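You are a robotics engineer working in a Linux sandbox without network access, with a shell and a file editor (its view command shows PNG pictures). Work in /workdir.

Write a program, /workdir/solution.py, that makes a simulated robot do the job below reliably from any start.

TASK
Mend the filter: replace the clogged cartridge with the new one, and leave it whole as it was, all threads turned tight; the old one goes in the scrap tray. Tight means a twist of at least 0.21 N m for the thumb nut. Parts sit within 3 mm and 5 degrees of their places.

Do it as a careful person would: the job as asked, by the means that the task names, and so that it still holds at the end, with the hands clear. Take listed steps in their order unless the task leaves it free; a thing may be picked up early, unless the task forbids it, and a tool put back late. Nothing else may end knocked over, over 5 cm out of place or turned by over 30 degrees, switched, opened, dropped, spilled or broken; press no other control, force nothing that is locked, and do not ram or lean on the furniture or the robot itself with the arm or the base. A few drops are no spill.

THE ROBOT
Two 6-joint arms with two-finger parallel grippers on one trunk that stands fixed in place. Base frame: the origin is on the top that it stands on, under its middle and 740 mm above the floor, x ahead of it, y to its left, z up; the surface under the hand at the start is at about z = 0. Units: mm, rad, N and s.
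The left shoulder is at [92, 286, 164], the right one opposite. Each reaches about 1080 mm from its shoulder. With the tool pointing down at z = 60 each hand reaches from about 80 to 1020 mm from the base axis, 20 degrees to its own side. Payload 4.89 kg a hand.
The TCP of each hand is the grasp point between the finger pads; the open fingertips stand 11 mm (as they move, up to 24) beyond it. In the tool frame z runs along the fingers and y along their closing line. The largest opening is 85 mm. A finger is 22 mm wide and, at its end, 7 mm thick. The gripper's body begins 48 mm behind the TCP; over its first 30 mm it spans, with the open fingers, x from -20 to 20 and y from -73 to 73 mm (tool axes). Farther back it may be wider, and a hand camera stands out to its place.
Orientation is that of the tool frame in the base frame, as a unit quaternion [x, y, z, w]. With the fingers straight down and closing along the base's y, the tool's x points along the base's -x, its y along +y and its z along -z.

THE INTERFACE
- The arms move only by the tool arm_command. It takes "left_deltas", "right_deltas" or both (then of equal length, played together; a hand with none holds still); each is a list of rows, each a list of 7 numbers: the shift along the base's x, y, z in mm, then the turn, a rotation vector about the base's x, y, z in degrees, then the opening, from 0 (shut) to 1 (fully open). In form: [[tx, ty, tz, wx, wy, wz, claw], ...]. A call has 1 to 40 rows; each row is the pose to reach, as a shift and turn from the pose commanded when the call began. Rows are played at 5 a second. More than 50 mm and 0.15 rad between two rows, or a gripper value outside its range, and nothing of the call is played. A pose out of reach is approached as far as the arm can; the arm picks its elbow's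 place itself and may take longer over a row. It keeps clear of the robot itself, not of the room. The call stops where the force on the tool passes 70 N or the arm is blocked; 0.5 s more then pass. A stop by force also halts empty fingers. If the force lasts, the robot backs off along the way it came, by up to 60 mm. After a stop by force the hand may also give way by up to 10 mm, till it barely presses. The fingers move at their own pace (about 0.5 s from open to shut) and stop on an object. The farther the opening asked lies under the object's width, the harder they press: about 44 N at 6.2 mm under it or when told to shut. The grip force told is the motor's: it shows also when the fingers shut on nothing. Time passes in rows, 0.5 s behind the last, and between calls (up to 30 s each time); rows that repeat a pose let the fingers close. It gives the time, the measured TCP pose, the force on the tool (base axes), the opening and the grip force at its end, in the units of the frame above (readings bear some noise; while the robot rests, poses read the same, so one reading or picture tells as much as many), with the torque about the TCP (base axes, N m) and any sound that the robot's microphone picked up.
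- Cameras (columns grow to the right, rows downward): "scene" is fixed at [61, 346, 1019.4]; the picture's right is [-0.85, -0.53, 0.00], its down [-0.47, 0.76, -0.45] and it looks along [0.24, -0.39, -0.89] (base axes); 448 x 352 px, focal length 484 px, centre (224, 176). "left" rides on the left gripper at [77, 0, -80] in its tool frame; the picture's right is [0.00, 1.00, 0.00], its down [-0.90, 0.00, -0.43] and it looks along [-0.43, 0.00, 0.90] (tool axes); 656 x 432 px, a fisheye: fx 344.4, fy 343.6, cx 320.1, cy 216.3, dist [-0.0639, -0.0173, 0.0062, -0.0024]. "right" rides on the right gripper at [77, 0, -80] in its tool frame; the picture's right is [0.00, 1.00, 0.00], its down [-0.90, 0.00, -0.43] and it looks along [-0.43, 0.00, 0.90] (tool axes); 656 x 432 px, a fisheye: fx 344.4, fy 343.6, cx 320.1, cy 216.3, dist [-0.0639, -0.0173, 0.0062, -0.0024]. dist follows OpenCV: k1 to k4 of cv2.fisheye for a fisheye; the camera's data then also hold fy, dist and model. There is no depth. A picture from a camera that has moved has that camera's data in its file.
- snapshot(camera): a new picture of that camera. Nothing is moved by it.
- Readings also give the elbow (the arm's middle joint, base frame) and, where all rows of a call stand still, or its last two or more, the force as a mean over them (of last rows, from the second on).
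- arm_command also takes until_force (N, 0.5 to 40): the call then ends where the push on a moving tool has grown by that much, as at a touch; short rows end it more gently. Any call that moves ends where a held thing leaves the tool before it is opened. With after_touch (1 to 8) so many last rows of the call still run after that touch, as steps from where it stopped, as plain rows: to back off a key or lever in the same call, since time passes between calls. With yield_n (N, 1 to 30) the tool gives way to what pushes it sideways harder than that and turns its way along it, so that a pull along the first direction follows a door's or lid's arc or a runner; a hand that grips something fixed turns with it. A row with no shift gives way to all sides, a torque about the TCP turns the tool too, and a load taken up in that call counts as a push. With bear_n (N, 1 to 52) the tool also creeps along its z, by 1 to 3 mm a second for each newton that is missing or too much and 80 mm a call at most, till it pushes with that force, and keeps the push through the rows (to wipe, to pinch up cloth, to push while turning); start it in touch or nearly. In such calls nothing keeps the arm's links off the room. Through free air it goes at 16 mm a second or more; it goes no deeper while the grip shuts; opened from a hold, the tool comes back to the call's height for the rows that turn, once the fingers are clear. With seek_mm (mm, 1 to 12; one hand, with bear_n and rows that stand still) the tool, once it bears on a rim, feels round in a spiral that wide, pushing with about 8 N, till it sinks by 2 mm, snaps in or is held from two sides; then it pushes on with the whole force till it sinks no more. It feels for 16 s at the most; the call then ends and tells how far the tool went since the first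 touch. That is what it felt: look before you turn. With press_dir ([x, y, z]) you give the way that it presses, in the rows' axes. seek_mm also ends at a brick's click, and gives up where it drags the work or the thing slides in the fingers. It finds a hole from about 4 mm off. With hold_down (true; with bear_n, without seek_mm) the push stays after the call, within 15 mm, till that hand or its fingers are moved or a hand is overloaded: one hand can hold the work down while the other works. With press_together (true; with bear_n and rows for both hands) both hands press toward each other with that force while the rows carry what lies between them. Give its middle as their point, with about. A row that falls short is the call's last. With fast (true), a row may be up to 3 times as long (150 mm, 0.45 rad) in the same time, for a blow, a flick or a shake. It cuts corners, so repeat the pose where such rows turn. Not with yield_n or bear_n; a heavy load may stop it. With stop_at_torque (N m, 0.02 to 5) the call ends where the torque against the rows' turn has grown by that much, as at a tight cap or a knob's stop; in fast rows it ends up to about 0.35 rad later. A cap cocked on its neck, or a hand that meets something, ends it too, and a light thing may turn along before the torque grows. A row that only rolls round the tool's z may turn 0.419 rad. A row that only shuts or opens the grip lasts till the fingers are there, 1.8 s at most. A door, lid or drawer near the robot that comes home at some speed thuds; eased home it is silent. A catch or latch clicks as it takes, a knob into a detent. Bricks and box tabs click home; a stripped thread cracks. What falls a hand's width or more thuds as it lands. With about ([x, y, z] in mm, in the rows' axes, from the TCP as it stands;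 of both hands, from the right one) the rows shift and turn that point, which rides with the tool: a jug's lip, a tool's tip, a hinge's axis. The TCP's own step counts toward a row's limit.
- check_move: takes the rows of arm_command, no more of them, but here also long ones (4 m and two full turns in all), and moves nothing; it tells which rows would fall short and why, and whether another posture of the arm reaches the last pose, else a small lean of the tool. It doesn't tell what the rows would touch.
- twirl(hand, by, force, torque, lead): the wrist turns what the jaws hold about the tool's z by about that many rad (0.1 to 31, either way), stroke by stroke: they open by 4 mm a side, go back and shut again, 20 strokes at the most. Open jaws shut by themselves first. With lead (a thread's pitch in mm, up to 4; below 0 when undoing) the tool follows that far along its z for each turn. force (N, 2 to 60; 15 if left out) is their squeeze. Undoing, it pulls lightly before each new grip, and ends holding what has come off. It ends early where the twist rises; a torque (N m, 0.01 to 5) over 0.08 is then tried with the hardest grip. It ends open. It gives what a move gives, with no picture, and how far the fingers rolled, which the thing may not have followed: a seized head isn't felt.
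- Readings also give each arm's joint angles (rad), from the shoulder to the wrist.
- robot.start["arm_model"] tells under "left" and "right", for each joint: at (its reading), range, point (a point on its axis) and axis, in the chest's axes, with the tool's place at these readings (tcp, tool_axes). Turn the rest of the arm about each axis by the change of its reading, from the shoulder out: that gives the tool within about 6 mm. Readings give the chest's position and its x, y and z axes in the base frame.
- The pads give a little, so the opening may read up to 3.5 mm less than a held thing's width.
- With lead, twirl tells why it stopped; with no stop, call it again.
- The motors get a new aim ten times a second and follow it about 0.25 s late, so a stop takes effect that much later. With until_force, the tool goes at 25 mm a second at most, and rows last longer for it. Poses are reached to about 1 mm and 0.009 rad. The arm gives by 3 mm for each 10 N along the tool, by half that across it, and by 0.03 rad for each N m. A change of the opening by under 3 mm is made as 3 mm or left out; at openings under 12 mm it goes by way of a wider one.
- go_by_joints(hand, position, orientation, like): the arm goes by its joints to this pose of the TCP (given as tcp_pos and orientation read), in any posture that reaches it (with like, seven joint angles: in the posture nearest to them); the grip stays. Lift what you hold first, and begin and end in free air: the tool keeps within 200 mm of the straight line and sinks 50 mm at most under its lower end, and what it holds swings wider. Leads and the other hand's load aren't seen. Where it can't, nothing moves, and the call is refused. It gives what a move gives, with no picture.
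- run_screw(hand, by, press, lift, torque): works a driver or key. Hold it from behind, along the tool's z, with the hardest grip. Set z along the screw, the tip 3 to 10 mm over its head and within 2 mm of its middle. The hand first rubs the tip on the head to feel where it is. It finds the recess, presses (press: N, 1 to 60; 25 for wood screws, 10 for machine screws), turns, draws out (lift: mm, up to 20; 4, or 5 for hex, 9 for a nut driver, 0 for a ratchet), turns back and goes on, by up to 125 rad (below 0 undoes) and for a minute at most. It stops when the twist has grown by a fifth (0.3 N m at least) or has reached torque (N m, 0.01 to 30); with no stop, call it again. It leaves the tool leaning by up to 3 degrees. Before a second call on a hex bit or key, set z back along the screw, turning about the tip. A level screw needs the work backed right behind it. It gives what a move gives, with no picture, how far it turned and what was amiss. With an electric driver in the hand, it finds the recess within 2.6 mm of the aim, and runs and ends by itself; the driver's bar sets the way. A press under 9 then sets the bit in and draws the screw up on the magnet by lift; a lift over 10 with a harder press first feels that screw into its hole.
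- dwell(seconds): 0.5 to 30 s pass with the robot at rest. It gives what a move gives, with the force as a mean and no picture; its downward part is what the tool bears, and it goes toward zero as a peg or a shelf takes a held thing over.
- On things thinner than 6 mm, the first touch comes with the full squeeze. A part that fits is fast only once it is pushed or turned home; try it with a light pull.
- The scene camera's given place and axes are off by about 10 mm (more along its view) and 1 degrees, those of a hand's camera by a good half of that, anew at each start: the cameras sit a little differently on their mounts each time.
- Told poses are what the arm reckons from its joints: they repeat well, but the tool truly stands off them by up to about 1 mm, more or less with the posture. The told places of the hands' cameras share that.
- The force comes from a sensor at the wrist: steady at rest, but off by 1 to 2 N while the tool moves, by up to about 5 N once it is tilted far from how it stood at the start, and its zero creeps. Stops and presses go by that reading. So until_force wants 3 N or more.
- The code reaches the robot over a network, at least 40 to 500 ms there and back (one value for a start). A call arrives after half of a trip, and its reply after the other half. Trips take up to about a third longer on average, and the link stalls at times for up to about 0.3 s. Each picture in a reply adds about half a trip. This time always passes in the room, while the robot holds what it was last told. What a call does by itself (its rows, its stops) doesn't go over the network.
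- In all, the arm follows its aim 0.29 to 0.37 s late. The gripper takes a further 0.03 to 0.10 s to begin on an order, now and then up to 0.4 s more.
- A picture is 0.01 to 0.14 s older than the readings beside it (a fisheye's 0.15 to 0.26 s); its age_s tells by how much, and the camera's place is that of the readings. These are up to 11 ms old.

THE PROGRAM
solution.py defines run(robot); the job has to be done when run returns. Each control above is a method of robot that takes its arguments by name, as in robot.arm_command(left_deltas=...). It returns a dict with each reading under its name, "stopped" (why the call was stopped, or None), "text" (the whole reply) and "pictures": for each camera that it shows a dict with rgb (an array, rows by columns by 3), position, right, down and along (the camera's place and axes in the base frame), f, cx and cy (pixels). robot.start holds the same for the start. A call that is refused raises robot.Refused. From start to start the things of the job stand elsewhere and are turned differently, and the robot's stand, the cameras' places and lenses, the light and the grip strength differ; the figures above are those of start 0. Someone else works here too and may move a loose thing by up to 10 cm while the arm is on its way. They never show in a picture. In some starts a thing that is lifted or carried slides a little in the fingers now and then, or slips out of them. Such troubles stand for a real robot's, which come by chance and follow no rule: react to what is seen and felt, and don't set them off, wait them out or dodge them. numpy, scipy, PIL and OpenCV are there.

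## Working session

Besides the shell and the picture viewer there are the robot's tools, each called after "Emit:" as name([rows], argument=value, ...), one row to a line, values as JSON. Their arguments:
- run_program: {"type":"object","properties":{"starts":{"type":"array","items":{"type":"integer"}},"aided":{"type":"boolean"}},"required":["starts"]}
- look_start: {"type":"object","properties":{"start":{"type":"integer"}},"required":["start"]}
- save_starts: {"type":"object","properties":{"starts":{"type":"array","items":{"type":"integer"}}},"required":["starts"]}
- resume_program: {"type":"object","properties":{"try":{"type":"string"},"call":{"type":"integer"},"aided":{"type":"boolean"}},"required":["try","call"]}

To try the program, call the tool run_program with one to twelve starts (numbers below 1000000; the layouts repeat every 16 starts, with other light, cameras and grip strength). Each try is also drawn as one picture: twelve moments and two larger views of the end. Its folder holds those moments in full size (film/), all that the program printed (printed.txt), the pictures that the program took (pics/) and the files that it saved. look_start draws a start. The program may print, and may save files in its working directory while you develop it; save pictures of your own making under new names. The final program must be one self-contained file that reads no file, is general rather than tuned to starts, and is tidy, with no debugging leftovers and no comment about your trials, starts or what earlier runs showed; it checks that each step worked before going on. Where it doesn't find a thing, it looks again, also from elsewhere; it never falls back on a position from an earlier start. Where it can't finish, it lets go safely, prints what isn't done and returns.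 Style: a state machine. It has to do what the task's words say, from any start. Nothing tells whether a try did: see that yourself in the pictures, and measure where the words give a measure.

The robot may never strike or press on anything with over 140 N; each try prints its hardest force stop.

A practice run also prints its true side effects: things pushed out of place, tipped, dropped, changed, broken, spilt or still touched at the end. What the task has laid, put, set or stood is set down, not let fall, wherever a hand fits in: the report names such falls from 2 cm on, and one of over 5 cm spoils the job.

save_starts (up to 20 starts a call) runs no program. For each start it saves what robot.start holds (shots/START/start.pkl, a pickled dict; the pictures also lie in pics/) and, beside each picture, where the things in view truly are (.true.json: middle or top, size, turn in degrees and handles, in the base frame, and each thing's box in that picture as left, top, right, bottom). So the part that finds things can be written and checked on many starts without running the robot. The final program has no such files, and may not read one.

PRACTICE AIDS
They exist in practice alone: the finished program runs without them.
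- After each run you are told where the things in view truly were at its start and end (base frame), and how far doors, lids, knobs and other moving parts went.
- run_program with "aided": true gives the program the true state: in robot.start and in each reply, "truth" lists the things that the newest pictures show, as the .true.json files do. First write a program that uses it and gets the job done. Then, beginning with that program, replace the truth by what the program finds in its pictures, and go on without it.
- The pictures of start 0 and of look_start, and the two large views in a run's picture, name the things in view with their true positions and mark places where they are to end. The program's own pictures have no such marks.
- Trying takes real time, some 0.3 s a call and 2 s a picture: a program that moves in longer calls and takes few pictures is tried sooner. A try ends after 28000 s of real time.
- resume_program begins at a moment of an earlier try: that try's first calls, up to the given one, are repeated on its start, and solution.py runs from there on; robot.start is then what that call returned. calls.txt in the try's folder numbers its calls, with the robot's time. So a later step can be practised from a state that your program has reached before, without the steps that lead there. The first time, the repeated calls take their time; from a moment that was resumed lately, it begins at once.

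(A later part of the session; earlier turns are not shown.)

Emit:
run_program(starts=[0,5,11], aided=true)

```text
start 0: the program ran to its end; ended at 1289 s after 699 calls; force stops 0; side effects: none; picture: runs/014_start0/film.png
truly, at the start (base frame, mm): new cartridge middle [206.0, 170.0, 40.0], turned -67.0 degrees; blue filter bell middle [310.0, 95.0, 98.0], turned -90.0 degrees; yellow yoke middle [310.0, 95.0, 179.0], turned -90.0 degrees; thumb nut middle [310.0, 157.0, 191.0], turned -90.0 degrees; thumb nut middle [310.0, 33.0, 191.0], turned -90.0 degrees; scrap tray top [238.0, -102.0, 4.0], turned -79.0 degrees; filter leaflet middle [621.0, 53.0, 133.0], turned -90.0 degrees
truly, at the end (base frame, mm): blue filter bell middle [310.0, 94.0, 98.0], turned -90.0 degrees; yellow yoke middle [311.0, 95.0, 178.0], turned -90.0 degrees; thumb nut middle [310.0, 157.0, 191.0], turned -57.0 degrees; thumb nut middle [310.0, 33.0, 191.0], turned -57.0 degrees; clogged cartridge middle [237.0, -102.0, 44.0], turned -90.0 degrees; scrap tray top [238.0, -102.0, 4.0], turned -79.0 degrees; red bottle middle [330.0, -460.0, 64.0], turned -84.0 degrees; green bottle middle [335.0, -370.0, 64.0], turned -87.0 degrees; blue bottle middle [235.0, -460.0, 64.0], turned -94.0 degrees; yellow bottle middle [240.0, -370.0, 64.0], turned -99.0 degrees; bottle leaflet middle [579.0, -705.0, 133.0], turned -90.0 degrees; filter leaflet middle [621.0, 53.0, 133.0], turned -90.0 degrees; scrap tray middle [238.0, -102.0, 15.0], turned -79.0 degrees
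.. yoke grip -> LOCATE
.. yoke search -> LOCATE
.. right thumb nut tighten -> SCREW
The filter is mended.

start 5: the program ran to its end; ended at 1097 s after 583 calls; force stops 0; side effects: none; picture: runs/014_start5/film.png
truly, at the start (base frame, mm): new cartridge middle [187.0, 52.0, 40.0], turned -84.0 degrees; blue filter bell middle [310.0, 95.0, 98.0], turned -90.0 degrees; yellow yoke middle [310.0, 95.0, 179.0], turned -90.0 degrees; thumb nut middle [310.0, 157.0, 191.0], turned -90.0 degrees; thumb nut middle [310.0, 33.0, 191.0], turned -90.0 degrees; scrap tray top [286.0, -71.0, 4.0], turned -95.0 degrees; filter leaflet middle [538.0, 202.0, 133.0], turned -104.0 degrees
truly, at the end (base frame, mm): blue filter bell middle [311.0, 94.0, 98.0], turned -89.0 degrees; yellow yoke middle [311.0, 95.0, 178.0], turned -90.0 degrees; thumb nut middle [310.0, 157.0, 191.0], turned -57.0 degrees; thumb nut middle [310.0, 33.0, 191.0], turned -57.0 degrees; clogged cartridge middle [285.0, -72.0, 44.0], turned -90.0 degrees; scrap tray top [286.0, -71.0, 4.0], turned -95.0 degrees; red bottle middle [330.0, -460.0, 64.0], turned -84.0 degrees; green bottle middle [335.0, -370.0, 64.0], turned -87.0 degrees; filter leaflet middle [538.0, 202.0, 133.0], turned -104.0 degrees; blue bottle middle [235.0, -460.0, 64.0], turned -94.0 degrees; yellow bottle middle [240.0, -370.0, 64.0], turned -99.0 degrees; scrap tray middle [286.0, -71.0, 15.0], turned -95.0 degrees; bottle leaflet middle [579.0, -705.0, 133.0], turned -90.0 degrees
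The filter is mended.

start 11: the program ran to its end; ended at 1258 s after 752 calls; force stops 0; side effects: none; picture: runs/014_start11/film.png
truly, at the start (base frame, mm): new cartridge middle [206.0, 249.0, 40.0], turned -80.0 degrees; blue filter bell middle [310.0, 95.0, 98.0], turned -90.0 degrees; yellow yoke middle [310.0, 95.0, 179.0], turned -90.0 degrees; thumb nut middle [310.0, 157.0, 191.0], turned -90.0 degrees; thumb nut middle [310.0, 33.0, 191.0], turned -90.0 degrees; scrap tray top [331.0, -115.0, 4.0], turned -77.0 degrees; filter leaflet middle [604.0, 167.0, 133.0], turned -98.0 degrees
truly, at the end (base frame, mm): blue filter bell middle [310.0, 94.0, 98.0], turned -90.0 degrees; yellow yoke middle [311.0, 94.0, 178.0], turned -90.0 degrees; thumb nut middle [310.0, 157.0, 191.0], turned -64.0 degrees; thumb nut middle [310.0, 33.0, 191.0], turned -51.0 degrees; clogged cartridge middle [330.0, -116.0, 44.0], turned -90.0 degrees; scrap tray top [331.0, -115.0, 4.0], turned -77.0 degrees; red bottle middle [330.0, -460.0, 64.0], turned -84.0 degrees; green bottle middle [335.0, -370.0, 64.0], turned -87.0 degrees; blue bottle middle [235.0, -460.0, 64.0], turned -94.0 degrees; yellow bottle middle [240.0, -370.0, 64.0], turned -99.0 degrees; bottle leaflet middle [579.0, -705.0, 133.0], turned -90.0 degrees; filter leaflet middle [604.0, 167.0, 133.0], turned -98.0 degrees; scrap tray middle [331.0, -115.0, 15.0], turned -77.0 degrees
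.. right thumb nut tighten -> SCREW
.. left thumb nut tighten -> SCREW
.. left thumb nut tighten -> SCREW
The filter is mended.
```

```bash
cd /workdir; grep -n -A400 "^SCREW left" runs/014_start5/log.txt | cut -c1-200 | sed -n 18,135p
```

```text
352-   call 392 t 854.2 tcp [309.2, 157.6, 212.6] open 37.2 F [-0.7, -0.1, -0.3] Mz 0.04  TRUE [310.0, 157.0] z186.0 tilt 0 yaw 124.0
353-   call 393 t 855.8 tcp [309.0, 157.2, 212.9] open 27.2 F [-1.7, -2.2, 0.7] Mz 0.02  TRUE [310.0, 157.0] z186.0 tilt 0 yaw 125.0
354-   call 394 t 863.4 tcp [309.0, 157.3, 212.2] open 27.2 F [-1.3, -0.4, 3.6] Mz 0.08  TRUE [310.0, 157.0] z185.0 tilt 0 yaw 155.0
355-   call 395 t 868.1 tcp [308.9, 157.5, 212.0] open 37.2 F [-0.7, 0.2, -0.1] Mz 0.03  TRUE [310.0, 157.0] z185.0 tilt 0 yaw 155.0
356-   call 396 t 869.7 tcp [308.9, 157.5, 212.2] open 27.2 F [-1.2, -0.6, 0.6] Mz 0.02  TRUE [310.0, 157.0] z185.0 tilt 0 yaw 155.0
357-   call 397 t 874.4 tcp [309.5, 156.9, 211.4] open 27.2 F [-0.8, -0.1, 0.0] Mz -0.05 stopped in row 21 (left hand): the torque grew by the amount asked; the commanded pose is now the measured one 
358-   call 398 t 875.8 tcp [309.5, 156.9, 211.4] open 46.0 F [-0.7, -0.1, 0.0] Mz 0.05  TRUE [310.0, 157.0] z184.0 tilt 0 yaw -32.0
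359-NEXT_STEP left thumb nut/SEAT t=875.8 call=398 aim=[309.5 156.9 211.4] yaw=-46 pitch=-0 place=[309.4 157.  185. ]
360-LOCATE right thumb nut/TIGHT t=877.6 call=399 aim=[309.5 156.9 238.4] yaw=-46 pitch=-0 place=[309.4  33.  185. ]
361-   fit#402 nut [309.6  32.8 185. ] d=[ 0.2 -0.2  0. ] lean 0.0 q 0.44 tint 0.93 TRUE [310.0, 33.0] z184.0 tilt 0 yaw -42.0
362-   fit#402 nut [309.6  32.7 185.3] d=[-0.  -0.1  0.3] lean 0.3 q 0.44 tint 0.93 TRUE [310.0, 33.0] z184.0 tilt 0 yaw -42.0
363-TIGHTEN right thumb nut/TIGHT t=881.2 call=402 aim=[309.4  33.  280.5] yaw=45 pitch=0 place=[309.6  32.8 185. ]
364-   call 403 t 885.2 tcp [309.7, 32.8, 211.2] open 46.0 F [-0.9, 0.0, 0.0] Mz 0.05  TRUE [310.0, 33.0] z184.0 tilt 0 yaw -42.0
365-   call 404 t 887.2 tcp [309.7, 32.8, 211.2] open 37.2 F [-0.7, 0.2, 0.4] Mz 0.03  TRUE [310.0, 33.0] z184.0 tilt 0 yaw -42.0
366-   call 405 t 888.8 tcp [309.5, 33.0, 211.2] open 28.0 F [-3.0, 2.6, 2.8] Mz 0.03  TRUE [310.0, 33.0] z184.0 tilt 0 yaw -42.0
367-   call 406 t 889.9 tcp [309.5, 33.0, 211.2] open 28.0 F [-2.1, 1.5, 1.8] Mz 0.3  TRUE [310.0, 33.0] z184.0 tilt 0 yaw -43.0
368-   call 407 t 891.1 tcp [309.5, 33.0, 211.2] open 28.0 F [-1.5, 0.9, 1.4] Mz 0.38  TRUE [310.0, 33.0] z184.0 tilt 0 yaw -45.0
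369-   call 408 t 892.1 tcp [309.5, 33.0, 211.1] open 28.0 F [0.9, -2.3, 0.0] Mz 0.24  TRUE [310.0, 33.0] z184.0 tilt 0 yaw -45.0
370-   call 409 t 893.0 tcp [309.5, 33.0, 211.1] open 28.0 F [-0.5, -0.6, -0.1] Mz 0.12  TRUE [310.0, 33.0] z184.0 tilt 0 yaw -45.0
371-   call 410 t 894.0 tcp [309.5, 33.0, 211.1] open 28.0 F [-2.1, 0.5, 0.4] Mz 0.09  TRUE [310.0, 33.0] z184.0 tilt 0 yaw -45.0
372-   call 411 t 895.2 tcp [309.5, 33.0, 211.1] open 28.0 F [-0.8, 0.3, -0.4] Mz 0.32  TRUE [310.0, 33.0] z184.0 tilt 0 yaw -45.0
373-   call 412 t 896.2 tcp [309.5, 33.0, 211.0] open 28.0 F [-1.9, 1.2, 0.8] Mz 0.14  TRUE [310.0, 33.0] z184.0 tilt 0 yaw -45.0
374-   call 413 t 897.1 tcp [309.5, 33.0, 211.0] open 28.0 F [-1.4, 0.9, 1.2] Mz 0.14  TRUE [310.0, 33.0] z184.0 tilt 0 yaw -45.0
375-   call 414 t 898.1 tcp [309.5, 33.0, 211.0] open 28.0 F [0.4, -1.4, -0.3] Mz 0.09  TRUE [310.0, 33.0] z184.0 tilt 0 yaw -45.0
376-   call 415 t 899.3 tcp [309.5, 33.0, 211.0] open 28.0 F [-1.1, 0.9, 1.0] Mz 0.29  TRUE [310.0, 33.0] z184.0 tilt 0 yaw -45.0
377-   call 416 t 900.5 tcp [309.5, 33.0, 211.0] open 28.0 F [-0.6, 0.2, 0.2] Mz 0.24  TRUE [310.0, 33.0] z184.0 tilt 0 yaw -46.0
378-   call 417 t 901.6 tcp [309.5, 33.0, 210.9] open 27.6 F [-2.2, 1.3, 1.9] Mz 0.22  TRUE [310.0, 33.0] z184.0 tilt 0 yaw -46.0
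379-   call 418 t 902.8 tcp [309.5, 33.0, 210.9] open 27.6 F [-0.2, -0.7, 0.0] Mz 0.18  TRUE [310.0, 33.0] z184.0 tilt 0 yaw -46.0
380-   call 419 t 904.0 tcp [309.5, 33.0, 210.9] open 27.6 F [-0.9, -0.6, 0.2] Mz 0.13  TRUE [310.0, 33.0] z184.0 tilt 0 yaw -46.0
381-   call 420 t 905.2 tcp [309.5, 33.0, 210.9] open 27.2 F [-0.8, 0.2, 0.6] Mz 0.1  TRUE [310.0, 33.0] z184.0 tilt 0 yaw -46.0
382-   call 421 t 906.3 tcp [309.5, 33.0, 210.9] open 27.2 F [0.3, -0.9, -0.3] Mz 0.22  TRUE [310.0, 33.0] z184.0 tilt 0 yaw -46.0
383-   call 422 t 907.5 tcp [309.5, 33.0, 210.9] open 26.8 F [-1.5, 0.3, 1.3] Mz 0.32  TRUE [310.0, 33.0] z184.0 tilt 0 yaw -46.0
384-   call 423 t 908.5 tcp [309.5, 33.0, 210.9] open 26.8 F [-0.8, 0.4, 1.6] Mz 0.23  TRUE [310.0, 33.0] z184.0 tilt 0 yaw -46.0
385-   call 424 t 909.5 tcp [309.5, 33.0, 210.9] open 26.8 F [-0.5, 0.2, 1.1] Mz 0.17  TRUE [310.0, 33.0] z184.0 tilt 0 yaw -46.0
386-   call 425 t 910.4 tcp [309.5, 33.0, 210.9] open 26.8 F [0.5, -1.1, -0.3] Mz 0.1  TRUE [310.0, 33.0] z184.0 tilt 0 yaw -46.0
387-   call 426 t 911.6 tcp [309.5, 33.1, 210.9] open 27.2 F [-0.6, -0.3, 0.4] Mz 0.44  TRUE [310.0, 33.0] z184.0 tilt 0 yaw -47.0
388-   call 427 t 912.6 tcp [309.5, 33.0, 210.8] open 27.2 F [-1.0, -0.4, 0.0] Mz 0.25  TRUE [310.0, 33.0] z184.0 tilt 0 yaw -47.0
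389-   call 428 t 913.5 tcp [309.5, 33.0, 210.8] open 27.2 F [-2.0, 0.9, 1.2] Mz 0.22  TRUE [310.0, 33.0] z184.0 tilt 0 yaw -47.0
390-   call 429 t 914.5 tcp [309.5, 33.1, 210.8] open 27.2 F [0.5, -1.3, -0.1] Mz 0.14  TRUE [310.0, 33.0] z184.0 tilt 0 yaw -47.0
391-   call 430 t 915.7 tcp [309.5, 33.1, 210.8] open 27.2 F [-0.6, -0.6, -0.1] Mz 0.49  TRUE [310.0, 33.0] z184.0 tilt 0 yaw -48.0
392-   call 431 t 916.7 tcp [309.5, 33.1, 210.8] open 27.2 F [0.5, -2.0, 0.0] Mz 0.28  TRUE [310.0, 33.0] z184.0 tilt 0 yaw -48.0
393-   call 432 t 917.6 tcp [309.5, 33.1, 210.8] open 27.2 F [-2.4, 0.7, 2.0] Mz 0.34  TRUE [310.0, 33.0] z184.0 tilt 0 yaw -48.0
394-   call 433 t 918.6 tcp [309.5, 33.1, 210.8] open 27.2 F [-1.5, 0.3, 0.2] Mz 0.21  TRUE [310.0, 33.0] z184.0 tilt 0 yaw -48.0
395-   call 434 t 919.8 tcp [309.5, 33.1, 210.7] open 27.2 F [-2.1, 0.6, 1.5] Mz 0.52  TRUE [310.0, 33.0] z184.0 tilt 0 yaw -49.0
396-   call 435 t 920.8 tcp [309.5, 33.1, 210.7] open 27.2 F [0.6, -1.4, -0.1] Mz 0.26  TRUE [310.0, 33.0] z184.0 tilt 0 yaw -49.0
397-   call 436 t 921.7 tcp [309.5, 33.1, 210.7] open 27.2 F [0.4, -1.6, 0.4] Mz 0.19  TRUE [310.0, 33.0] z184.0 tilt 0 yaw -50.0
398-   call 437 t 922.7 tcp [309.5, 33.1, 210.7] open 27.2 F [-0.9, -0.4, 0.3] Mz 0.24  TRUE [310.0, 33.0] z184.0 tilt 0 yaw -50.0
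399-   call 438 t 923.9 tcp [309.3, 33.3, 210.3] open 27.2 F [-1.9, 0.8, 2.0] Mz 0.55  TRUE [310.0, 33.0] z184.0 tilt 0 yaw -51.0
400-   call 439 t 924.9 tcp [309.3, 33.3, 210.3] open 27.2 F [-1.8, 0.4, 1.5] Mz 0.41  TRUE [310.0, 33.0] z184.0 tilt 0 yaw -51.0
401-   call 440 t 925.8 tcp [309.3, 33.3, 210.3] open 27.2 F [0.1, -1.3, 0.4] Mz 0.19  TRUE [310.0, 33.0] z184.0 tilt 0 yaw -51.0
402-   call 441 t 926.8 tcp [309.3, 33.3, 210.3] open 27.2 F [-0.9, 0.3, -0.2] Mz 0.28  TRUE [310.0, 33.0] z184.0 tilt 0 yaw -51.0
403-   call 442 t 928.0 tcp [309.3, 33.3, 210.2] open 27.2 F [-1.4, 0.6, 1.4] Mz 0.61  TRUE [310.0, 33.0] z184.0 tilt 0 yaw -52.0
404-   call 443 t 929.0 tcp [309.3, 33.3, 210.2] open 27.2 F [0.3, -1.7, -0.1] Mz 0.28  TRUE [310.0, 33.0] z184.0 tilt 0 yaw -52.0
405-   call 444 t 929.9 tcp [309.3, 33.3, 210.2] open 27.2 F [-0.7, -0.1, 0.2] Mz 0.29  TRUE [310.0, 33.0] z184.0 tilt 0 yaw -52.0
406-   call 445 t 930.9 tcp [309.3, 33.3, 210.1] open 27.2 F [-0.6, -0.3, 0.1] Mz 0.31  TRUE [310.0, 33.0] z184.0 tilt 0 yaw -52.0
407-   call 446 t 932.1 tcp [309.4, 33.3, 210.1] open 27.6 F [-1.3, 0.1, -0.4] Mz 0.5  TRUE [310.0, 33.0] z184.0 tilt 0 yaw -53.0
408-   call 447 t 933.0 tcp [309.3, 33.3, 210.1] open 27.6 F [-0.1, -1.2, 0.0] Mz 0.3  TRUE [310.0, 33.0] z184.0 tilt 0 yaw -53.0
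409-   call 448 t 934.0 tcp [309.3, 33.3, 210.0] open 27.6 F [0.0, -0.7, 0.0] Mz 0.24  TRUE [310.0, 33.0] z184.0 tilt 0 yaw -53.0
410-   call 449 t 935.0 tcp [309.3, 33.3, 210.0] open 27.6 F [-1.0, 0.1, 0.5] Mz 0.32  TRUE [310.0, 33.0] z184.0 tilt 0 yaw -53.0
411-   call 450 t 937.1 tcp [309.4, 33.3, 210.1] open 27.6 F [0.4, -1.8, 0.4] Mz 0.25  TRUE [310.0, 33.0] z184.0 tilt 0 yaw -54.0
412-   call 451 t 938.3 tcp [309.4, 33.3, 210.2] open 27.6 F [-1.0, -0.1, 0.1] Mz 0.45  TRUE [310.0, 33.0] z184.0 tilt 0 yaw -54.0
413-   call 452 t 939.2 tcp [309.4, 33.3, 210.2] open 27.6 F [-0.4, -0.7, -0.5] Mz 0.18  TRUE [310.0, 33.0] z184.0 tilt 0 yaw -54.0
414-   call 453 t 940.2 tcp [309.5, 33.3, 210.3] open 27.6 F [-0.4, -0.3, -0.2] Mz 0.18  TRUE [310.0, 33.0] z184.0 tilt 0 yaw -54.0
415-   call 454 t 941.2 tcp [309.5, 33.3, 210.3] open 27.6 F [-0.5, -0.2, 0.1] Mz 0.19  TRUE [310.0, 33.0] z184.0 tilt 0 yaw -54.0
416-   call 455 t 942.4 tcp [309.5, 33.4, 210.4] open 27.6 F [-0.5, -1.1, 0.2] Mz 0.41  TRUE [310.0, 33.0] z184.0 tilt 0 yaw -54.0
417-   call 456 t 943.3 tcp [309.5, 33.3, 210.4] open 27.6 F [-1.4, 0.3, 0.0] Mz 0.25  TRUE [310.0, 33.0] z184.0 tilt 0 yaw -54.0
418-   call 457 t 944.3 tcp [309.5, 33.3, 210.5] open 28.0 F [0.0, -1.0, -0.1] Mz 0.09  TRUE [310.0, 33.0] z184.0 tilt 0 yaw -54.0
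419-   call 458 t 945.3 tcp [309.5, 33.4, 210.5] open 28.0 F [-1.3, 0.8, 0.2] Mz 0.23  TRUE [310.0, 33.0] z184.0 tilt 0 yaw -54.0
420-   call 459 t 946.5 tcp [309.5, 33.4, 210.6] open 28.0 F [-0.2, -1.2, -0.2] Mz 0.34  TRUE [310.0, 33.0] z184.0 tilt 0 yaw -55.0
421-   call 460 t 947.4 tcp [309.6, 33.3, 210.6] open 28.0 F [-1.1, 0.1, -0.1] Mz 0.23  TRUE [310.0, 33.0] z184.0 tilt 0 yaw -55.0
422-   call 461 t 948.4 tcp [309.6, 33.4, 210.7] open 28.0 F [0.2, -1.4, -0.1] Mz 0.07  TRUE [310.0, 33.0] z184.0 tilt 0 yaw -55.0
423-   call 462 t 949.4 tcp [309.6, 33.4, 210.7] open 28.0 F [-1.7, 1.2, 0.3] Mz 0.28  TRUE [310.0, 33.0] z184.0 tilt 0 yaw -55.0
424-   call 463 t 950.5 tcp [309.6, 33.4, 210.8] open 28.0 F [-0.9, -0.5, 0.1] Mz 0.38  TRUE [310.0, 33.0] z184.0 tilt 0 yaw -55.0
425-   call 464 t 951.5 tcp [309.6, 33.3, 210.8] open 28.0 F [-2.0, 0.6, -0.1] Mz 0.34  TRUE [310.0, 33.0] z184.0 tilt 0 yaw -55.0
426-   call 465 t 952.5 tcp [309.5, 33.2, 211.0] open 28.0 F [-1.0, 0.4, 0.2] Mz 0.14  TRUE [310.0, 33.0] z184.0 tilt 0 yaw -55.0
427-   call 466 t 953.5 tcp [309.5, 33.3, 211.1] open 28.0 F [0.4, -1.2, 0.0] Mz -0.02  TRUE [310.0, 33.0] z184.0 tilt 0 yaw -55.0
428-   call 467 t 954.6 tcp [309.5, 33.2, 211.1] open 28.0 F [-0.4, -0.9, -0.1] Mz 0.31  TRUE [310.0, 33.0] z184.0 tilt 0 yaw -55.0
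429-   call 468 t 955.8 tcp [309.6, 33.2, 211.1] open 28.0 F [-1.2, 0.4, 0.2] Mz 0.18  TRUE [310.0, 33.0] z184.0 tilt 0 yaw -55.0
430-   call 469 t 957.9 tcp [309.6, 33.2, 211.1] open 27.6 F [-0.8, 0.1, 0.9] Mz 0.09  TRUE [310.0, 33.0] z184.0 tilt 0 yaw -55.0
431-   call 470 t 959.1 tcp [309.6, 33.2, 211.0] open 27.6 F [-0.9, 0.1, -0.1] Mz 0.11  TRUE [310.0, 33.0] z184.0 tilt 0 yaw -55.0
432-   call 471 t 960.2 tcp [309.7, 33.2, 211.0] open 27.6 F [-1.1, -0.7, -0.3] Mz 0.14  TRUE [310.0, 33.0] z184.0 tilt 0 yaw -55.0
433-   call 472 t 961.4 tcp [309.6, 33.2, 211.0] open 27.6 F [-1.2, 0.3, 0.7] Mz 0.03  TRUE [310.0, 33.0] z184.0 tilt 0 yaw -55.0
434-   call 473 t 962.6 tcp [309.7, 33.1, 211.0] open 27.2 F [-0.8, -1.0, 0.1] Mz 0.13  TRUE [310.0, 33.0] z184.0 tilt 0 yaw -55.0
435-   call 474 t 963.8 tcp [309.7, 33.1, 211.0] open 27.2 F [-0.8, -0.1, 0.3] Mz 0.28  TRUE [310.0, 33.0] z184.0 tilt 0 yaw -55.0
436-   call 475 t 964.9 tcp [309.8, 33.1, 211.0] open 27.2 F [-0.6, -0.8, -0.3] Mz 0.41  TRUE [310.0, 33.0] z184.0 tilt 0 yaw -55.0
437-   call 476 t 965.9 tcp [309.7, 33.1, 211.0] open 27.2 F [-0.5, -0.8, 0.0] Mz 0.17  TRUE [310.0, 33.0] z184.0 tilt 0 yaw -55.0
438-   call 477 t 966.9 tcp [309.7, 33.1, 210.9] open 27.2 F [-0.8, 0.0, -0.1] Mz 0.31  TRUE [310.0, 33.0] z184.0 tilt 0 yaw -55.0
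439-   call 478 t 967.9 tcp [309.7, 33.1, 210.9] open 27.2 F [-1.3, -0.3, 0.5] Mz 0.07  TRUE [310.0, 33.0] z184.0 tilt 0 yaw -55.0
440-   call 479 t 969.0 tcp [309.8, 33.1, 210.9] open 27.2 F [-0.8, -1.2, 0.0] Mz 0.48  TRUE [310.0, 33.0] z184.0 tilt 0 yaw -55.0
441-   call 480 t 970.0 tcp [309.8, 33.1, 210.9] open 27.2 F [-0.7, -0.4, 0.0] Mz 0.46  TRUE [310.0, 33.0] z184.0 tilt 0 yaw -55.0
442-   call 481 t 971.0 tcp [309.8, 33.1, 210.8] open 27.2 F [-1.2, -0.8, -0.2] Mz 0.18  TRUE [310.0, 33.0] z184.0 tilt 0 yaw -55.0
443-   call 482 t 972.0 tcp [309.8, 33.1, 210.8] open 27.2 F [-0.4, -0.6, 0.1] Mz 0.31  TRUE [310.0, 33.0] z184.0 tilt 0 yaw -56.0
444-   call 483 t 973.1 tcp [309.9, 33.1, 210.8] open 27.6 F [-1.0, -0.9, -0.3] Mz 0.55  TRUE [310.0, 33.0] z184.0 tilt 0 yaw -56.0
445-   call 484 t 974.1 tcp [309.8, 33.1, 210.7] open 27.6 F [-0.9, -1.1, -0.3] Mz 0.34  TRUE [310.0, 33.0] z184.0 tilt 0 yaw -56.0
446-   call 485 t 975.1 tcp [309.8, 33.1, 210.7] open 27.6 F [-0.5, -0.2, -0.2] Mz 0.38  TRUE [310.0, 33.0] z184.0 tilt 0 yaw -56.0
447-   call 486 t 976.0 tcp [309.8, 33.1, 210.7] open 27.6 F [-1.2, -0.6, -0.2] Mz 0.28  TRUE [310.0, 33.0] z184.0 tilt 0 yaw -56.0
448-   call 487 t 977.6 tcp [309.8, 33.1, 210.7] open 46.4 F [-0.8, -0.2, -0.5] Mz 0.03  TRUE [310.0, 33.0] z184.0 tilt 0 yaw -56.0
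449-NEXT_STEP right thumb nut/TIGHT t=977.6 call=487 aim=[309.4  33.  210.5] yaw=-16 pitch=0 place=[309.6  32.8 185. ]
450-LOCATE left thumb nut/TIGHT t=979.4 call=488 aim=[309.4  33.  238.4] yaw=-16 pitch=0 place=[309.4 157.  185. ]
451-   fit#491 nut [309.1 157.  185. ] d=[-0.3 -0.1  0. ] lean 0.0 q 0.48 tint 0.95 TRUE [310.0, 157.0] z184.0 tilt 0 yaw -32.0
452-   fit#491 nut [309.2 157.  185.2] d=[0.  0.  0.2] lean 0.6 q 0.49 tint 0.95 TRUE [310.0, 157.0] z184.0 tilt 0 yaw -32.0
453-TIGHTEN left thumb nut/TIGHT t=982.3 call=491 aim=[309.4 157.  280.5] yaw=45 pitch=0 place=[309.1 157.  185. ]
454-   call 492 t 986.2 tcp [309.6, 157.0, 210.9] open 46.4 F [-0.5, 0.2, -0.3] Mz 0.05  TRUE [310.0, 157.0] z184.0 tilt 0 yaw -32.0
455-   call 493 t 988.2 tcp [309.6, 157.0, 210.8] open 37.6 F [-0.7, -0.4, 0.1] Mz 0.04  TRUE [310.0, 157.0] z184.0 tilt 0 yaw -32.0
456-   call 494 t 989.8 tcp [309.3, 157.1, 211.0] open 27.6 F [-1.7, -0.1, 0.3] Mz 0.05  TRUE [310.0, 157.0] z184.0 tilt 0 yaw -32.0
457-   call 495 t 991.0 tcp [309.3, 157.2, 211.0] open 27.6 F [0.2, -0.8, 0.0] Mz 0.14  TRUE [310.0, 157.0] z184.0 tilt 0 yaw -34.0
458-   call 496 t 992.1 tcp [309.4, 157.1, 211.0] open 27.6 F [-2.1, 0.3, 1.6] Mz 0.16  TRUE [310.0, 157.0] z184.0 tilt 0 yaw -36.0
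459-   call 497 t 993.3 tcp [309.4, 157.1, 211.0] open 27.6 F [-1.9, 0.3, 1.0] Mz 0.18  TRUE [310.0, 157.0] z184.0 tilt 0 yaw -38.0
460-   call 498 t 994.5 tcp [309.4, 157.1, 211.0] open 27.6 F [-1.5, -0.5, 0.8] Mz 0.18  TRUE [310.0, 157.0] z184.0 tilt 0 yaw -40.0
461-   call 499 t 995.7 tcp [309.4, 157.1, 211.0] open 27.6 F [-1.2, 0.1, 1.0] Mz 0.21  TRUE [310.0, 157.0] z184.0 tilt 0 yaw -42.0
462-   call 500 t 996.8 tcp [309.4, 157.1, 211.0] open 27.6 F [1.2, -2.1, -0.6] Mz 0.19  TRUE [310.0, 157.0] z184.0 tilt 0 yaw -44.0
463-   call 501 t 998.0 tcp [309.4, 157.1, 211.0] open 27.6 F [-1.3, -0.2, 1.6] Mz 0.31  TRUE [310.0, 157.0] z184.0 tilt 0 yaw -46.0
464-   call 502 t 999.2 tcp [309.4, 157.1, 211.0] open 27.6 F [1.2, -1.5, 0.3] Mz 0.31  TRUE [310.0, 157.0] z184.0 tilt 0 yaw -48.0
465-   call 503 t 1000.4 tcp [309.4, 157.1, 210.9] open 27.6 F [0.0, -1.6, 0.0] Mz 0.29  TRUE [310.0, 157.0] z184.0 tilt 0 yaw -50.0
466-   call 504 t 1001.5 tcp [309.4, 157.1, 210.9] open 27.6 F [0.4, -1.7, -0.1] Mz 0.38  TRUE [310.0, 157.0] z184.0 tilt 0 yaw -51.0
467-   call 505 t 1002.5 tcp [309.4, 157.1, 210.9] open 27.6 F [0.5, -2.0, -0.2] Mz 0.21  TRUE [310.0, 157.0] z184.0 tilt 0 yaw -51.0
468-   call 506 t 1003.5 tcp [309.4, 157.1, 210.8] open 27.6 F [1.0, -2.0, 0.3] Mz 0.09  TRUE [310.0, 157.0] z184.0 tilt 0 yaw -51.0
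469-   call 507 t 1004.5 tcp [309.4, 157.1, 210.8] open 27.6 F [0.4, -1.1, -0.1] Mz 0.12  TRUE [310.0, 157.0] z184.0 tilt 0 yaw -51.0
```

```bash
cd /workdir && grep -v "^   call" runs/014_start0/log.txt | cut -c1-170 | sed -n 1,60p; grep -n -B8 -A22 "^SEARCH" runs/014_start0/log.txt | cut -c1-190; grep -h -i -E "sound|heard|crack|thud|click" runs/014*/log.txt | head; tail -n1 runs/014*/log.txt
```

```text
SURVEY left thumb nut/TABLE t=0.0 call=0 aim=[493.5 386.8 357.6] yaw=0 pitch=0 place=None
GAUGE left thumb nut/TABLE t=11.8 call=9 aim=[ 370. -130.  380.] yaw=0 pitch=0 place=None
   filter [309.9  95.2   0. ] 0.07 0.72 [ 2.   3.2 -3.6 -0.2  0.3 -0.2]
TAKE_STOCK left thumb nut/TABLE t=26.4 call=19 aim=[308.7  90.3 270. ] yaw=101 pitch=0 place=[309.8 157.2 185. ]
   spot#19 new cartridge True [206.2 169.9   0. ] TRUE [206.0, 170.0] z0.0 tilt 0 yaw -67.0
   spot#19 scrap tray True [233.8 -90.7   0. ] TRUE [238.0, -102.0] z0.0 tilt 0 yaw -79.0
   new [206.2 169.9   0. ] tray [233.8 -90.7   0. ] -79
LOCATE left thumb nut/TABLE t=26.4 call=19 aim=[308.7  90.3 270. ] yaw=101 pitch=0 place=[309.8 157.2 185. ]
   fit#22 nut [309.9 157.  185. ] d=[ 0.1 -0.1  0. ] lean 0.0 q 0.63 tint 0.98 TRUE [310.0, 157.0] z184.0 tilt 0 yaw -90.0
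   fit#22 nut [309.9 157.1 185. ] d=[ 0.1  0.1 -0. ] lean 0.4 q 0.63 tint 0.98 TRUE [310.0, 157.0] z184.0 tilt 0 yaw -90.0
GRIP left thumb nut/TABLE t=37.3 call=22 aim=[309.8 157.2 280.5] yaw=45 pitch=0 place=[309.9 157.  185. ]
   fit#24 nut [309.2 157.3 185. ] d=[-0.6  0.2  0. ] lean 0.0 q 0.58 tint 0.89 TRUE [310.0, 157.0] z184.0 tilt 0 yaw -90.0
UNSCREW left thumb nut/TABLE t=41.5 call=24 aim=[309.8 157.2 210.5] yaw=45 pitch=0 place=[309.8 157.2 185. ]
CARRY left thumb nut/TABLE t=119.6 call=45 aim=[309.8 157.2 219.4] yaw=140 pitch=0 place=[309.8 157.2 185. ]
   fit#49 nut [351.3 -51.9 214.3] d=[-0.4  0.2  0.6] lean 0.1 q 0.80 tint 0.88 TRUE [352.0, -52.0] z212.0 tilt 0 yaw -93.0
   fit#49 nut [351.3 -51.9 214.3] d=[-0.4  0.2  0.6] lean 0.0 q 0.80 tint 0.88 TRUE [352.0, -52.0] z212.0 tilt 0 yaw -93.0
   bare 1.00
   landing (array([352., -52.,   0.]), np.float64(-60.0)) regrip False -> PUT_DOWN
PUT_DOWN left thumb nut/TABLE t=126.8 call=49 aim=[352.  -52.  239.5] yaw=-15 pitch=0 place=[309.8 157.2 185. ]
   fit#52 nut [351.8 -51.8   1.6] d=[-0.2  0.1  0.1] lean 0.2 q 0.70 tint 0.79 TRUE [352.0, -52.0] z0.0 tilt 0 yaw -92.0
   fit#52 nut [352.  -51.8   1.5] d=[-0.1  0.  -0. ] lean 0.0 q 0.70 tint 0.79 TRUE [352.0, -52.0] z0.0 tilt 0 yaw -92.0
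LOCATE left thumb nut/TABLE t=139.8 call=53 aim=[352.  -52.   26.9] yaw=-15 pitch=0 place=[352. -52.   0.]
   fit#56 nut [352.6 -52.1   0. ] d=[ 0.6 -0.1  0. ] lean 0.0 q 0.80 tint 0.90 TRUE [352.0, -52.0] z0.0 tilt 0 yaw -92.0
   fit#56 nut [352.7 -52.1  -0.1] d=[ 0.1 -0.  -0.1] lean 0.5 q 0.81 tint 0.90 TRUE [352.0, -52.0] z0.0 tilt 0 yaw -92.0
NEXT_STEP left thumb nut/TABLE t=142.0 call=56 aim=[352.  -52.   95.2] yaw=-15 pitch=0 place=[352.6 -52.1   0. ]
LOCATE right thumb nut/TABLE t=145.0 call=57 aim=[352.  -52.  238.4] yaw=-15 pitch=0 place=[310.   33.2 185. ]
   fit#60 nut [309.9  33.  185. ] d=[-0.1 -0.1  0. ] lean 0.0 q 0.57 tint 0.97 TRUE [310.0, 33.0] z184.0 tilt 0 yaw -90.0
   fit#60 nut [310.1  33.1 184.7] d=[ 0.2  0.  -0.3] lean 0.5 q 0.58 tint 0.97 TRUE [310.0, 33.0] z184.0 tilt 0 yaw -90.0
GRIP right thumb nut/TABLE t=148.1 call=60 aim=[310.   33.2 280.5] yaw=45 pitch=0 place=[309.9  33.  185. ]
   fit#62 nut [309.4  33.2 185. ] d=[-0.5  0.1  0. ] lean 0.0 q 0.59 tint 0.88 TRUE [310.0, 33.0] z184.0 tilt 0 yaw -90.0
UNSCREW right thumb nut/TABLE t=152.2 call=62 aim=[310.   33.2 210.5] yaw=45 pitch=0 place=[310.   33.2 185. ]
CARRY right thumb nut/TABLE t=230.5 call=83 aim=[310.   33.2 219.4] yaw=125 pitch=0 place=[310.   33.2 185. ]
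   fit#87 nut [156.1  56.  213.9] d=[ 0.3 -0.1 -0.1] lean 0.0 q 0.57 tint 0.92 TRUE [156.0, 56.0] z214.0 tilt 0 yaw -98.0
   fit#87 nut [156.1  56.  213.9] d=[ 0.3 -0.1 -0.1] lean 0.0 q 0.57 tint 0.92 TRUE [156.0, 56.0] z214.0 tilt 0 yaw -98.0
   bare 1.00
   landing (array([156.,  56.,   0.]), np.float64(-75.0)) regrip False -> PUT_DOWN
PUT_DOWN right thumb nut/TABLE t=237.8 call=87 aim=[156.   56.  239.5] yaw=-30 pitch=0 place=[310.   33.2 185. ]
   fit#90 nut [155.8  55.8   0.9] d=[-0.1  0.1  0.7] lean 0.1 q 0.70 tint 0.83 TRUE [156.0, 55.0] z0.0 tilt 0 yaw -98.0
   fit#90 nut [155.8  55.9   0.9] d=[-0.1  0.2  0.7] lean 0.0 q 0.71 tint 0.83 TRUE [156.0, 55.0] z0.0 tilt 0 yaw -98.0
LOCATE right thumb nut/TABLE t=250.8 call=91 aim=[156.   56.   25.7] yaw=-30 pitch=0 place=[156.  56.   0.]
   fit#94 nut [156.2  55.7   0. ] d=[ 0.2 -0.3  0. ] lean 0.0 q 0.75 tint 0.95 TRUE [156.0, 55.0] z0.0 tilt 0 yaw -98.0
   fit#94 nut [156.4  55.5  -0.2] d=[ 0.2 -0.1 -0.2] lean 0.7 q 0.75 tint 0.95 TRUE [156.0, 55.0] z0.0 tilt 0 yaw -98.0
NEXT_STEP right thumb nut/TABLE t=253.3 call=94 aim=[156.   56.   95.6] yaw=-30 pitch=0 place=[156.2  55.7   0. ]
LOCATE yoke/TABLE t=256.2 call=95 aim=[156.   56.  238.4] yaw=-30 pitch=0 place=[309.9  95.2 173. ]
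   fit#98 yoke [309.9  95.1 173. ] d=[-0.1 -0.   0. ] lean 0.0 q 0.87 tint 0.96 TRUE [310.0, 95.0] z173.0 tilt 0 yaw -90.0
   fit#98 yoke [309.9  95.2 174. ] d=[0.  0.1 1. ] lean 0.9 q 0.88 tint 0.96 TRUE [310.0, 95.0] z173.0 tilt 0 yaw -90.0
GRIP yoke/TABLE t=259.0 call=98 aim=[309.9  95.2 268. ] yaw=-90 pitch=0 place=[309.9  95.1 173. ]
   fit#101 yoke [309.8  95.3 173. ] d=[-0.   0.2  0. ] lean 0.0 q 0.72 tint 0.91 TRUE [310.0, 95.0] z173.0 tilt 0 yaw -90.0
CARRY yoke/TABLE t=266.5 call=102 aim=[309.9  95.1 198. ] yaw=-90 pitch=0 place=[309.9  95.1 173. ]
   fit#106 yoke [399.2 235.7 213.2] d=[-0.   0.  -0.6] lean 0.0 q 0.78 tint 0.48 TRUE [399.0, 236.0] z213.0 tilt 1 yaw -45.0
   fit#106 yoke [399.2 235.8 213.3] d=[-0.   0.1 -0.5] lean 0.0 q 0.75 tint 0.48 TRUE [399.0, 236.0] z213.0 tilt 1 yaw -45.0
   bare 1.00
   landing (array([400., 236.,   0.]), np.float64(45.0)) regrip False -> PUT_DOWN
PUT_DOWN yoke/TABLE t=270.8 call=106 aim=[400. 236. 239.] yaw=-45 pitch=0 place=[309.9  95.1 173. ]
   fit#109 yoke [399.9 236.    0.3] d=[ 0.   0.1 -0.2] lean 0.0 q 0.87 tint 0.52 TRUE [400.0, 236.0] z0.0 tilt 0 yaw -45.0
   fit#109 yoke [399.9 236.    0.3] d=[ 0.   0.1 -0.2] lean 0.0 q 0.86 tint 0.52 TRUE [400.0, 236.0] z0.0 tilt 0 yaw -45.0
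LOCATE yoke/TABLE t=283.9 call=110 aim=[400.  236.   25.6] yaw=-45 pitch=0 place=[400. 236.   0.]
   fit#113 yoke [399.9 235.9   0. ] d=[-0.1 -0.1  0. ] lean 0.0 q 0.88 tint 0.76 TRUE [400.0, 236.0] z0.0 tilt 0 yaw -45.0
   fit#113 yoke [399.9 235.9   0.4] d=[-0.  -0.   0.4] lean 0.5 q 0.89 tint 0.76 TRUE [400.0, 236.0] z0.0 tilt 0 yaw -45.0
NEXT_STEP yoke/TABLE t=286.1 call=113 aim=[400.  236.   95.4] yaw=-45 pitch=0 place=[399.9 235.9   0. ]
251-LOCATE yoke/SEAT t=591.5 call=280 aim=[309.9  95.2 247.7] yaw=60 pitch=0 place=[399.9 235.9   0. ]
252-   fit#284 yoke [399.9 235.9   0. ] d=[ 0. -0.  0.] lean 0.0 q 0.89 tint 0.76 TRUE [400.0, 236.0] z0.0 tilt 0 yaw -45.0
253-   fit#284 yoke [399.9 235.9   0.4] d=[-0.1  0.   0.4] lean 0.5 q 0.90 tint 0.76 TRUE [400.0, 236.0] z0.0 tilt 0 yaw -45.0
254-GRIP yoke/SEAT t=602.8 call=284 aim=[399.9 235.9  95. ] yaw=-45 pitch=0 place=[399.9 235.9   0. ]
255-   fit#286 yoke [399.8 236.5   0. ] d=[-0.1  0.6  0. ] lean 0.0 q 0.02 tint 0.00 TRUE [447.0, 304.0] z0.0 tilt 0 yaw -46.0
256-LOCATE yoke/SEAT t=606.9 call=286 aim=[399.9 235.9  25. ] yaw=-45 pitch=0 place=[399.9 235.9   0. ]
257-   fit#289 yoke [400.1 235.5   0. ] d=[ 0.2 -0.4  0. ] lean 0.0 q 0.03 tint 0.00 TRUE [447.0, 304.0] z0.0 tilt 0 yaw -46.0
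258-   fit#289 yoke [400.2 235.4  -0. ] d=[ 0.1 -0.1 -0. ] lean 0.0 q 0.03 tint 0.00 TRUE [447.0, 304.0] z0.0 tilt 0 yaw -46.0
259:SEARCH yoke/SEAT t=609.5 call=289 aim=[399.9 235.9  95. ] yaw=-45 pitch=0 place=[399.9 235.9   0. ]
260-   spot#293 yoke True [446.3 303.9   0. ] TRUE [447.0, 304.0] z0.0 tilt 0 yaw -46.0
261-LOCATE yoke/SEAT t=614.6 call=293 aim=[399.9 235.9 320. ] yaw=-8 pitch=0 place=[446.3 303.9   0. ]
262-   fit#297 yoke [446.6 303.7   0. ] d=[ 0.2 -0.2  0. ] lean 0.0 q 0.89 tint 0.79 TRUE [447.0, 304.0] z0.0 tilt 0 yaw -46.0
263-   fit#297 yoke [446.4 303.8   0.7] d=[-0.1  0.1  0.7] lean 0.3 q 0.90 tint 0.79 TRUE [447.0, 304.0] z0.0 tilt 0 yaw -46.0
264-GRIP yoke/SEAT t=624.4 call=297 aim=[446.3 303.9  95. ] yaw=-46 pitch=0 place=[446.6 303.7   0. ]
265-   fit#300 yoke [446.7 303.5   0. ] d=[ 0.1 -0.2  0. ] lean 0.0 q 0.87 tint 0.61 TRUE [447.0, 304.0] z0.0 tilt 0 yaw -46.0
266-CARRY yoke/SEAT t=631.7 call=301 aim=[446.6 303.7  25. ] yaw=-46 pitch=0 place=[446.6 303.7   0. ]
267-   fit#305 yoke [310.5  95.1 214.8] d=[0.1 0.6 0.4] lean 0.2 q 0.87 tint 0.90 TRUE [311.0, 95.0] z215.0 tilt 0 yaw -90.0
268-   fit#305 yoke [310.5  95.1 214.6] d=[0.1 0.6 0.2] lean 0.0 q 0.88 tint 0.90 TRUE [311.0, 95.0] z215.0 tilt 0 yaw -90.0
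269-   landing (array([309.9,  95.2, 173. ]), 0.07120304050203606) regrip False -> PUT_DOWN
270-PUT_DOWN yoke/SEAT t=637.5 call=305 aim=[309.9  95.2 239. ] yaw=-90 pitch=0 place=[446.6 303.7   0. ]
271-   call 307 t 641.7 tcp [311.0, 94.1, 197.4] open 23.9 F [-0.8, 1.1, 0.5] Mz -0.01 stopped in row 8 (left hand): the force on the tool changed by as much as was asked; the commanded pose
272-   fit#308 yoke [311.   94.7 172.9] d=[0.  0.5 0.5] lean 0.2 q 0.73 tint 0.91 TRUE [311.0, 95.0] z173.0 tilt 0 yaw -90.0
273-   fit#308 yoke [311.   94.7 172.7] d=[0.  0.5 0.3] lean 0.0 q 0.72 tint 0.91 TRUE [311.0, 95.0] z173.0 tilt 0 yaw -90.0
274-LOCATE yoke/SEAT t=643.7 call=309 aim=[309.9  95.1 197.4] yaw=-90 pitch=0 place=[309.9  95.2 173. ]
275-   fit#313 yoke [311.1  95.1 173. ] d=[ 1.2 -0.1  0. ] lean 0.0 q 0.83 tint 0.97 TRUE [311.0, 95.0] z173.0 tilt 0 yaw -90.0
276-   fit#313 yoke [311.1  95.2 173.9] d=[-0.   0.1  0.9] lean 1.0 q 0.87 tint 0.97 TRUE [311.0, 95.0] z173.0 tilt 0 yaw -90.0
277-NEXT_STEP yoke/SEAT t=647.1 call=313 aim=[309.9  95.2 267.9] yaw=-90 pitch=0 place=[311.1  95.1 173. ]
278-LOCATE right thumb nut/SEAT t=647.1 call=313 aim=[309.9  95.2 267.9] yaw=-90 pitch=0 place=[156.2  55.7   0. ]
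279-   fit#317 nut [156.2  55.7   0. ] d=[0.  0.1 0. ] lean 0.0 q 0.71 tint 0.97 TRUE [156.0, 55.0] z0.0 tilt 0 yaw -98.0
280-   fit#317 nut [156.6  55.6  -0.5] d=[ 0.4 -0.2 -0.5] lean 0.8 q 0.73 tint 0.97 TRUE [156.0, 55.0] z0.0 tilt 0 yaw -98.0
281-GRIP right thumb nut/SEAT t=657.1 call=317 aim=[156.2  55.7  95.5] yaw=-30 pitch=0 place=[156.2  55.7   0. ]
==> runs/014_start0/log.txt <==
END t 1288.8 calls 699 cpu 17

==> runs/014_start11/log.txt <==
END t 1258.4 calls 752 cpu 17

==> runs/014_start5/log.txt <==
END t 1096.6 calls 583 cpu 17
```

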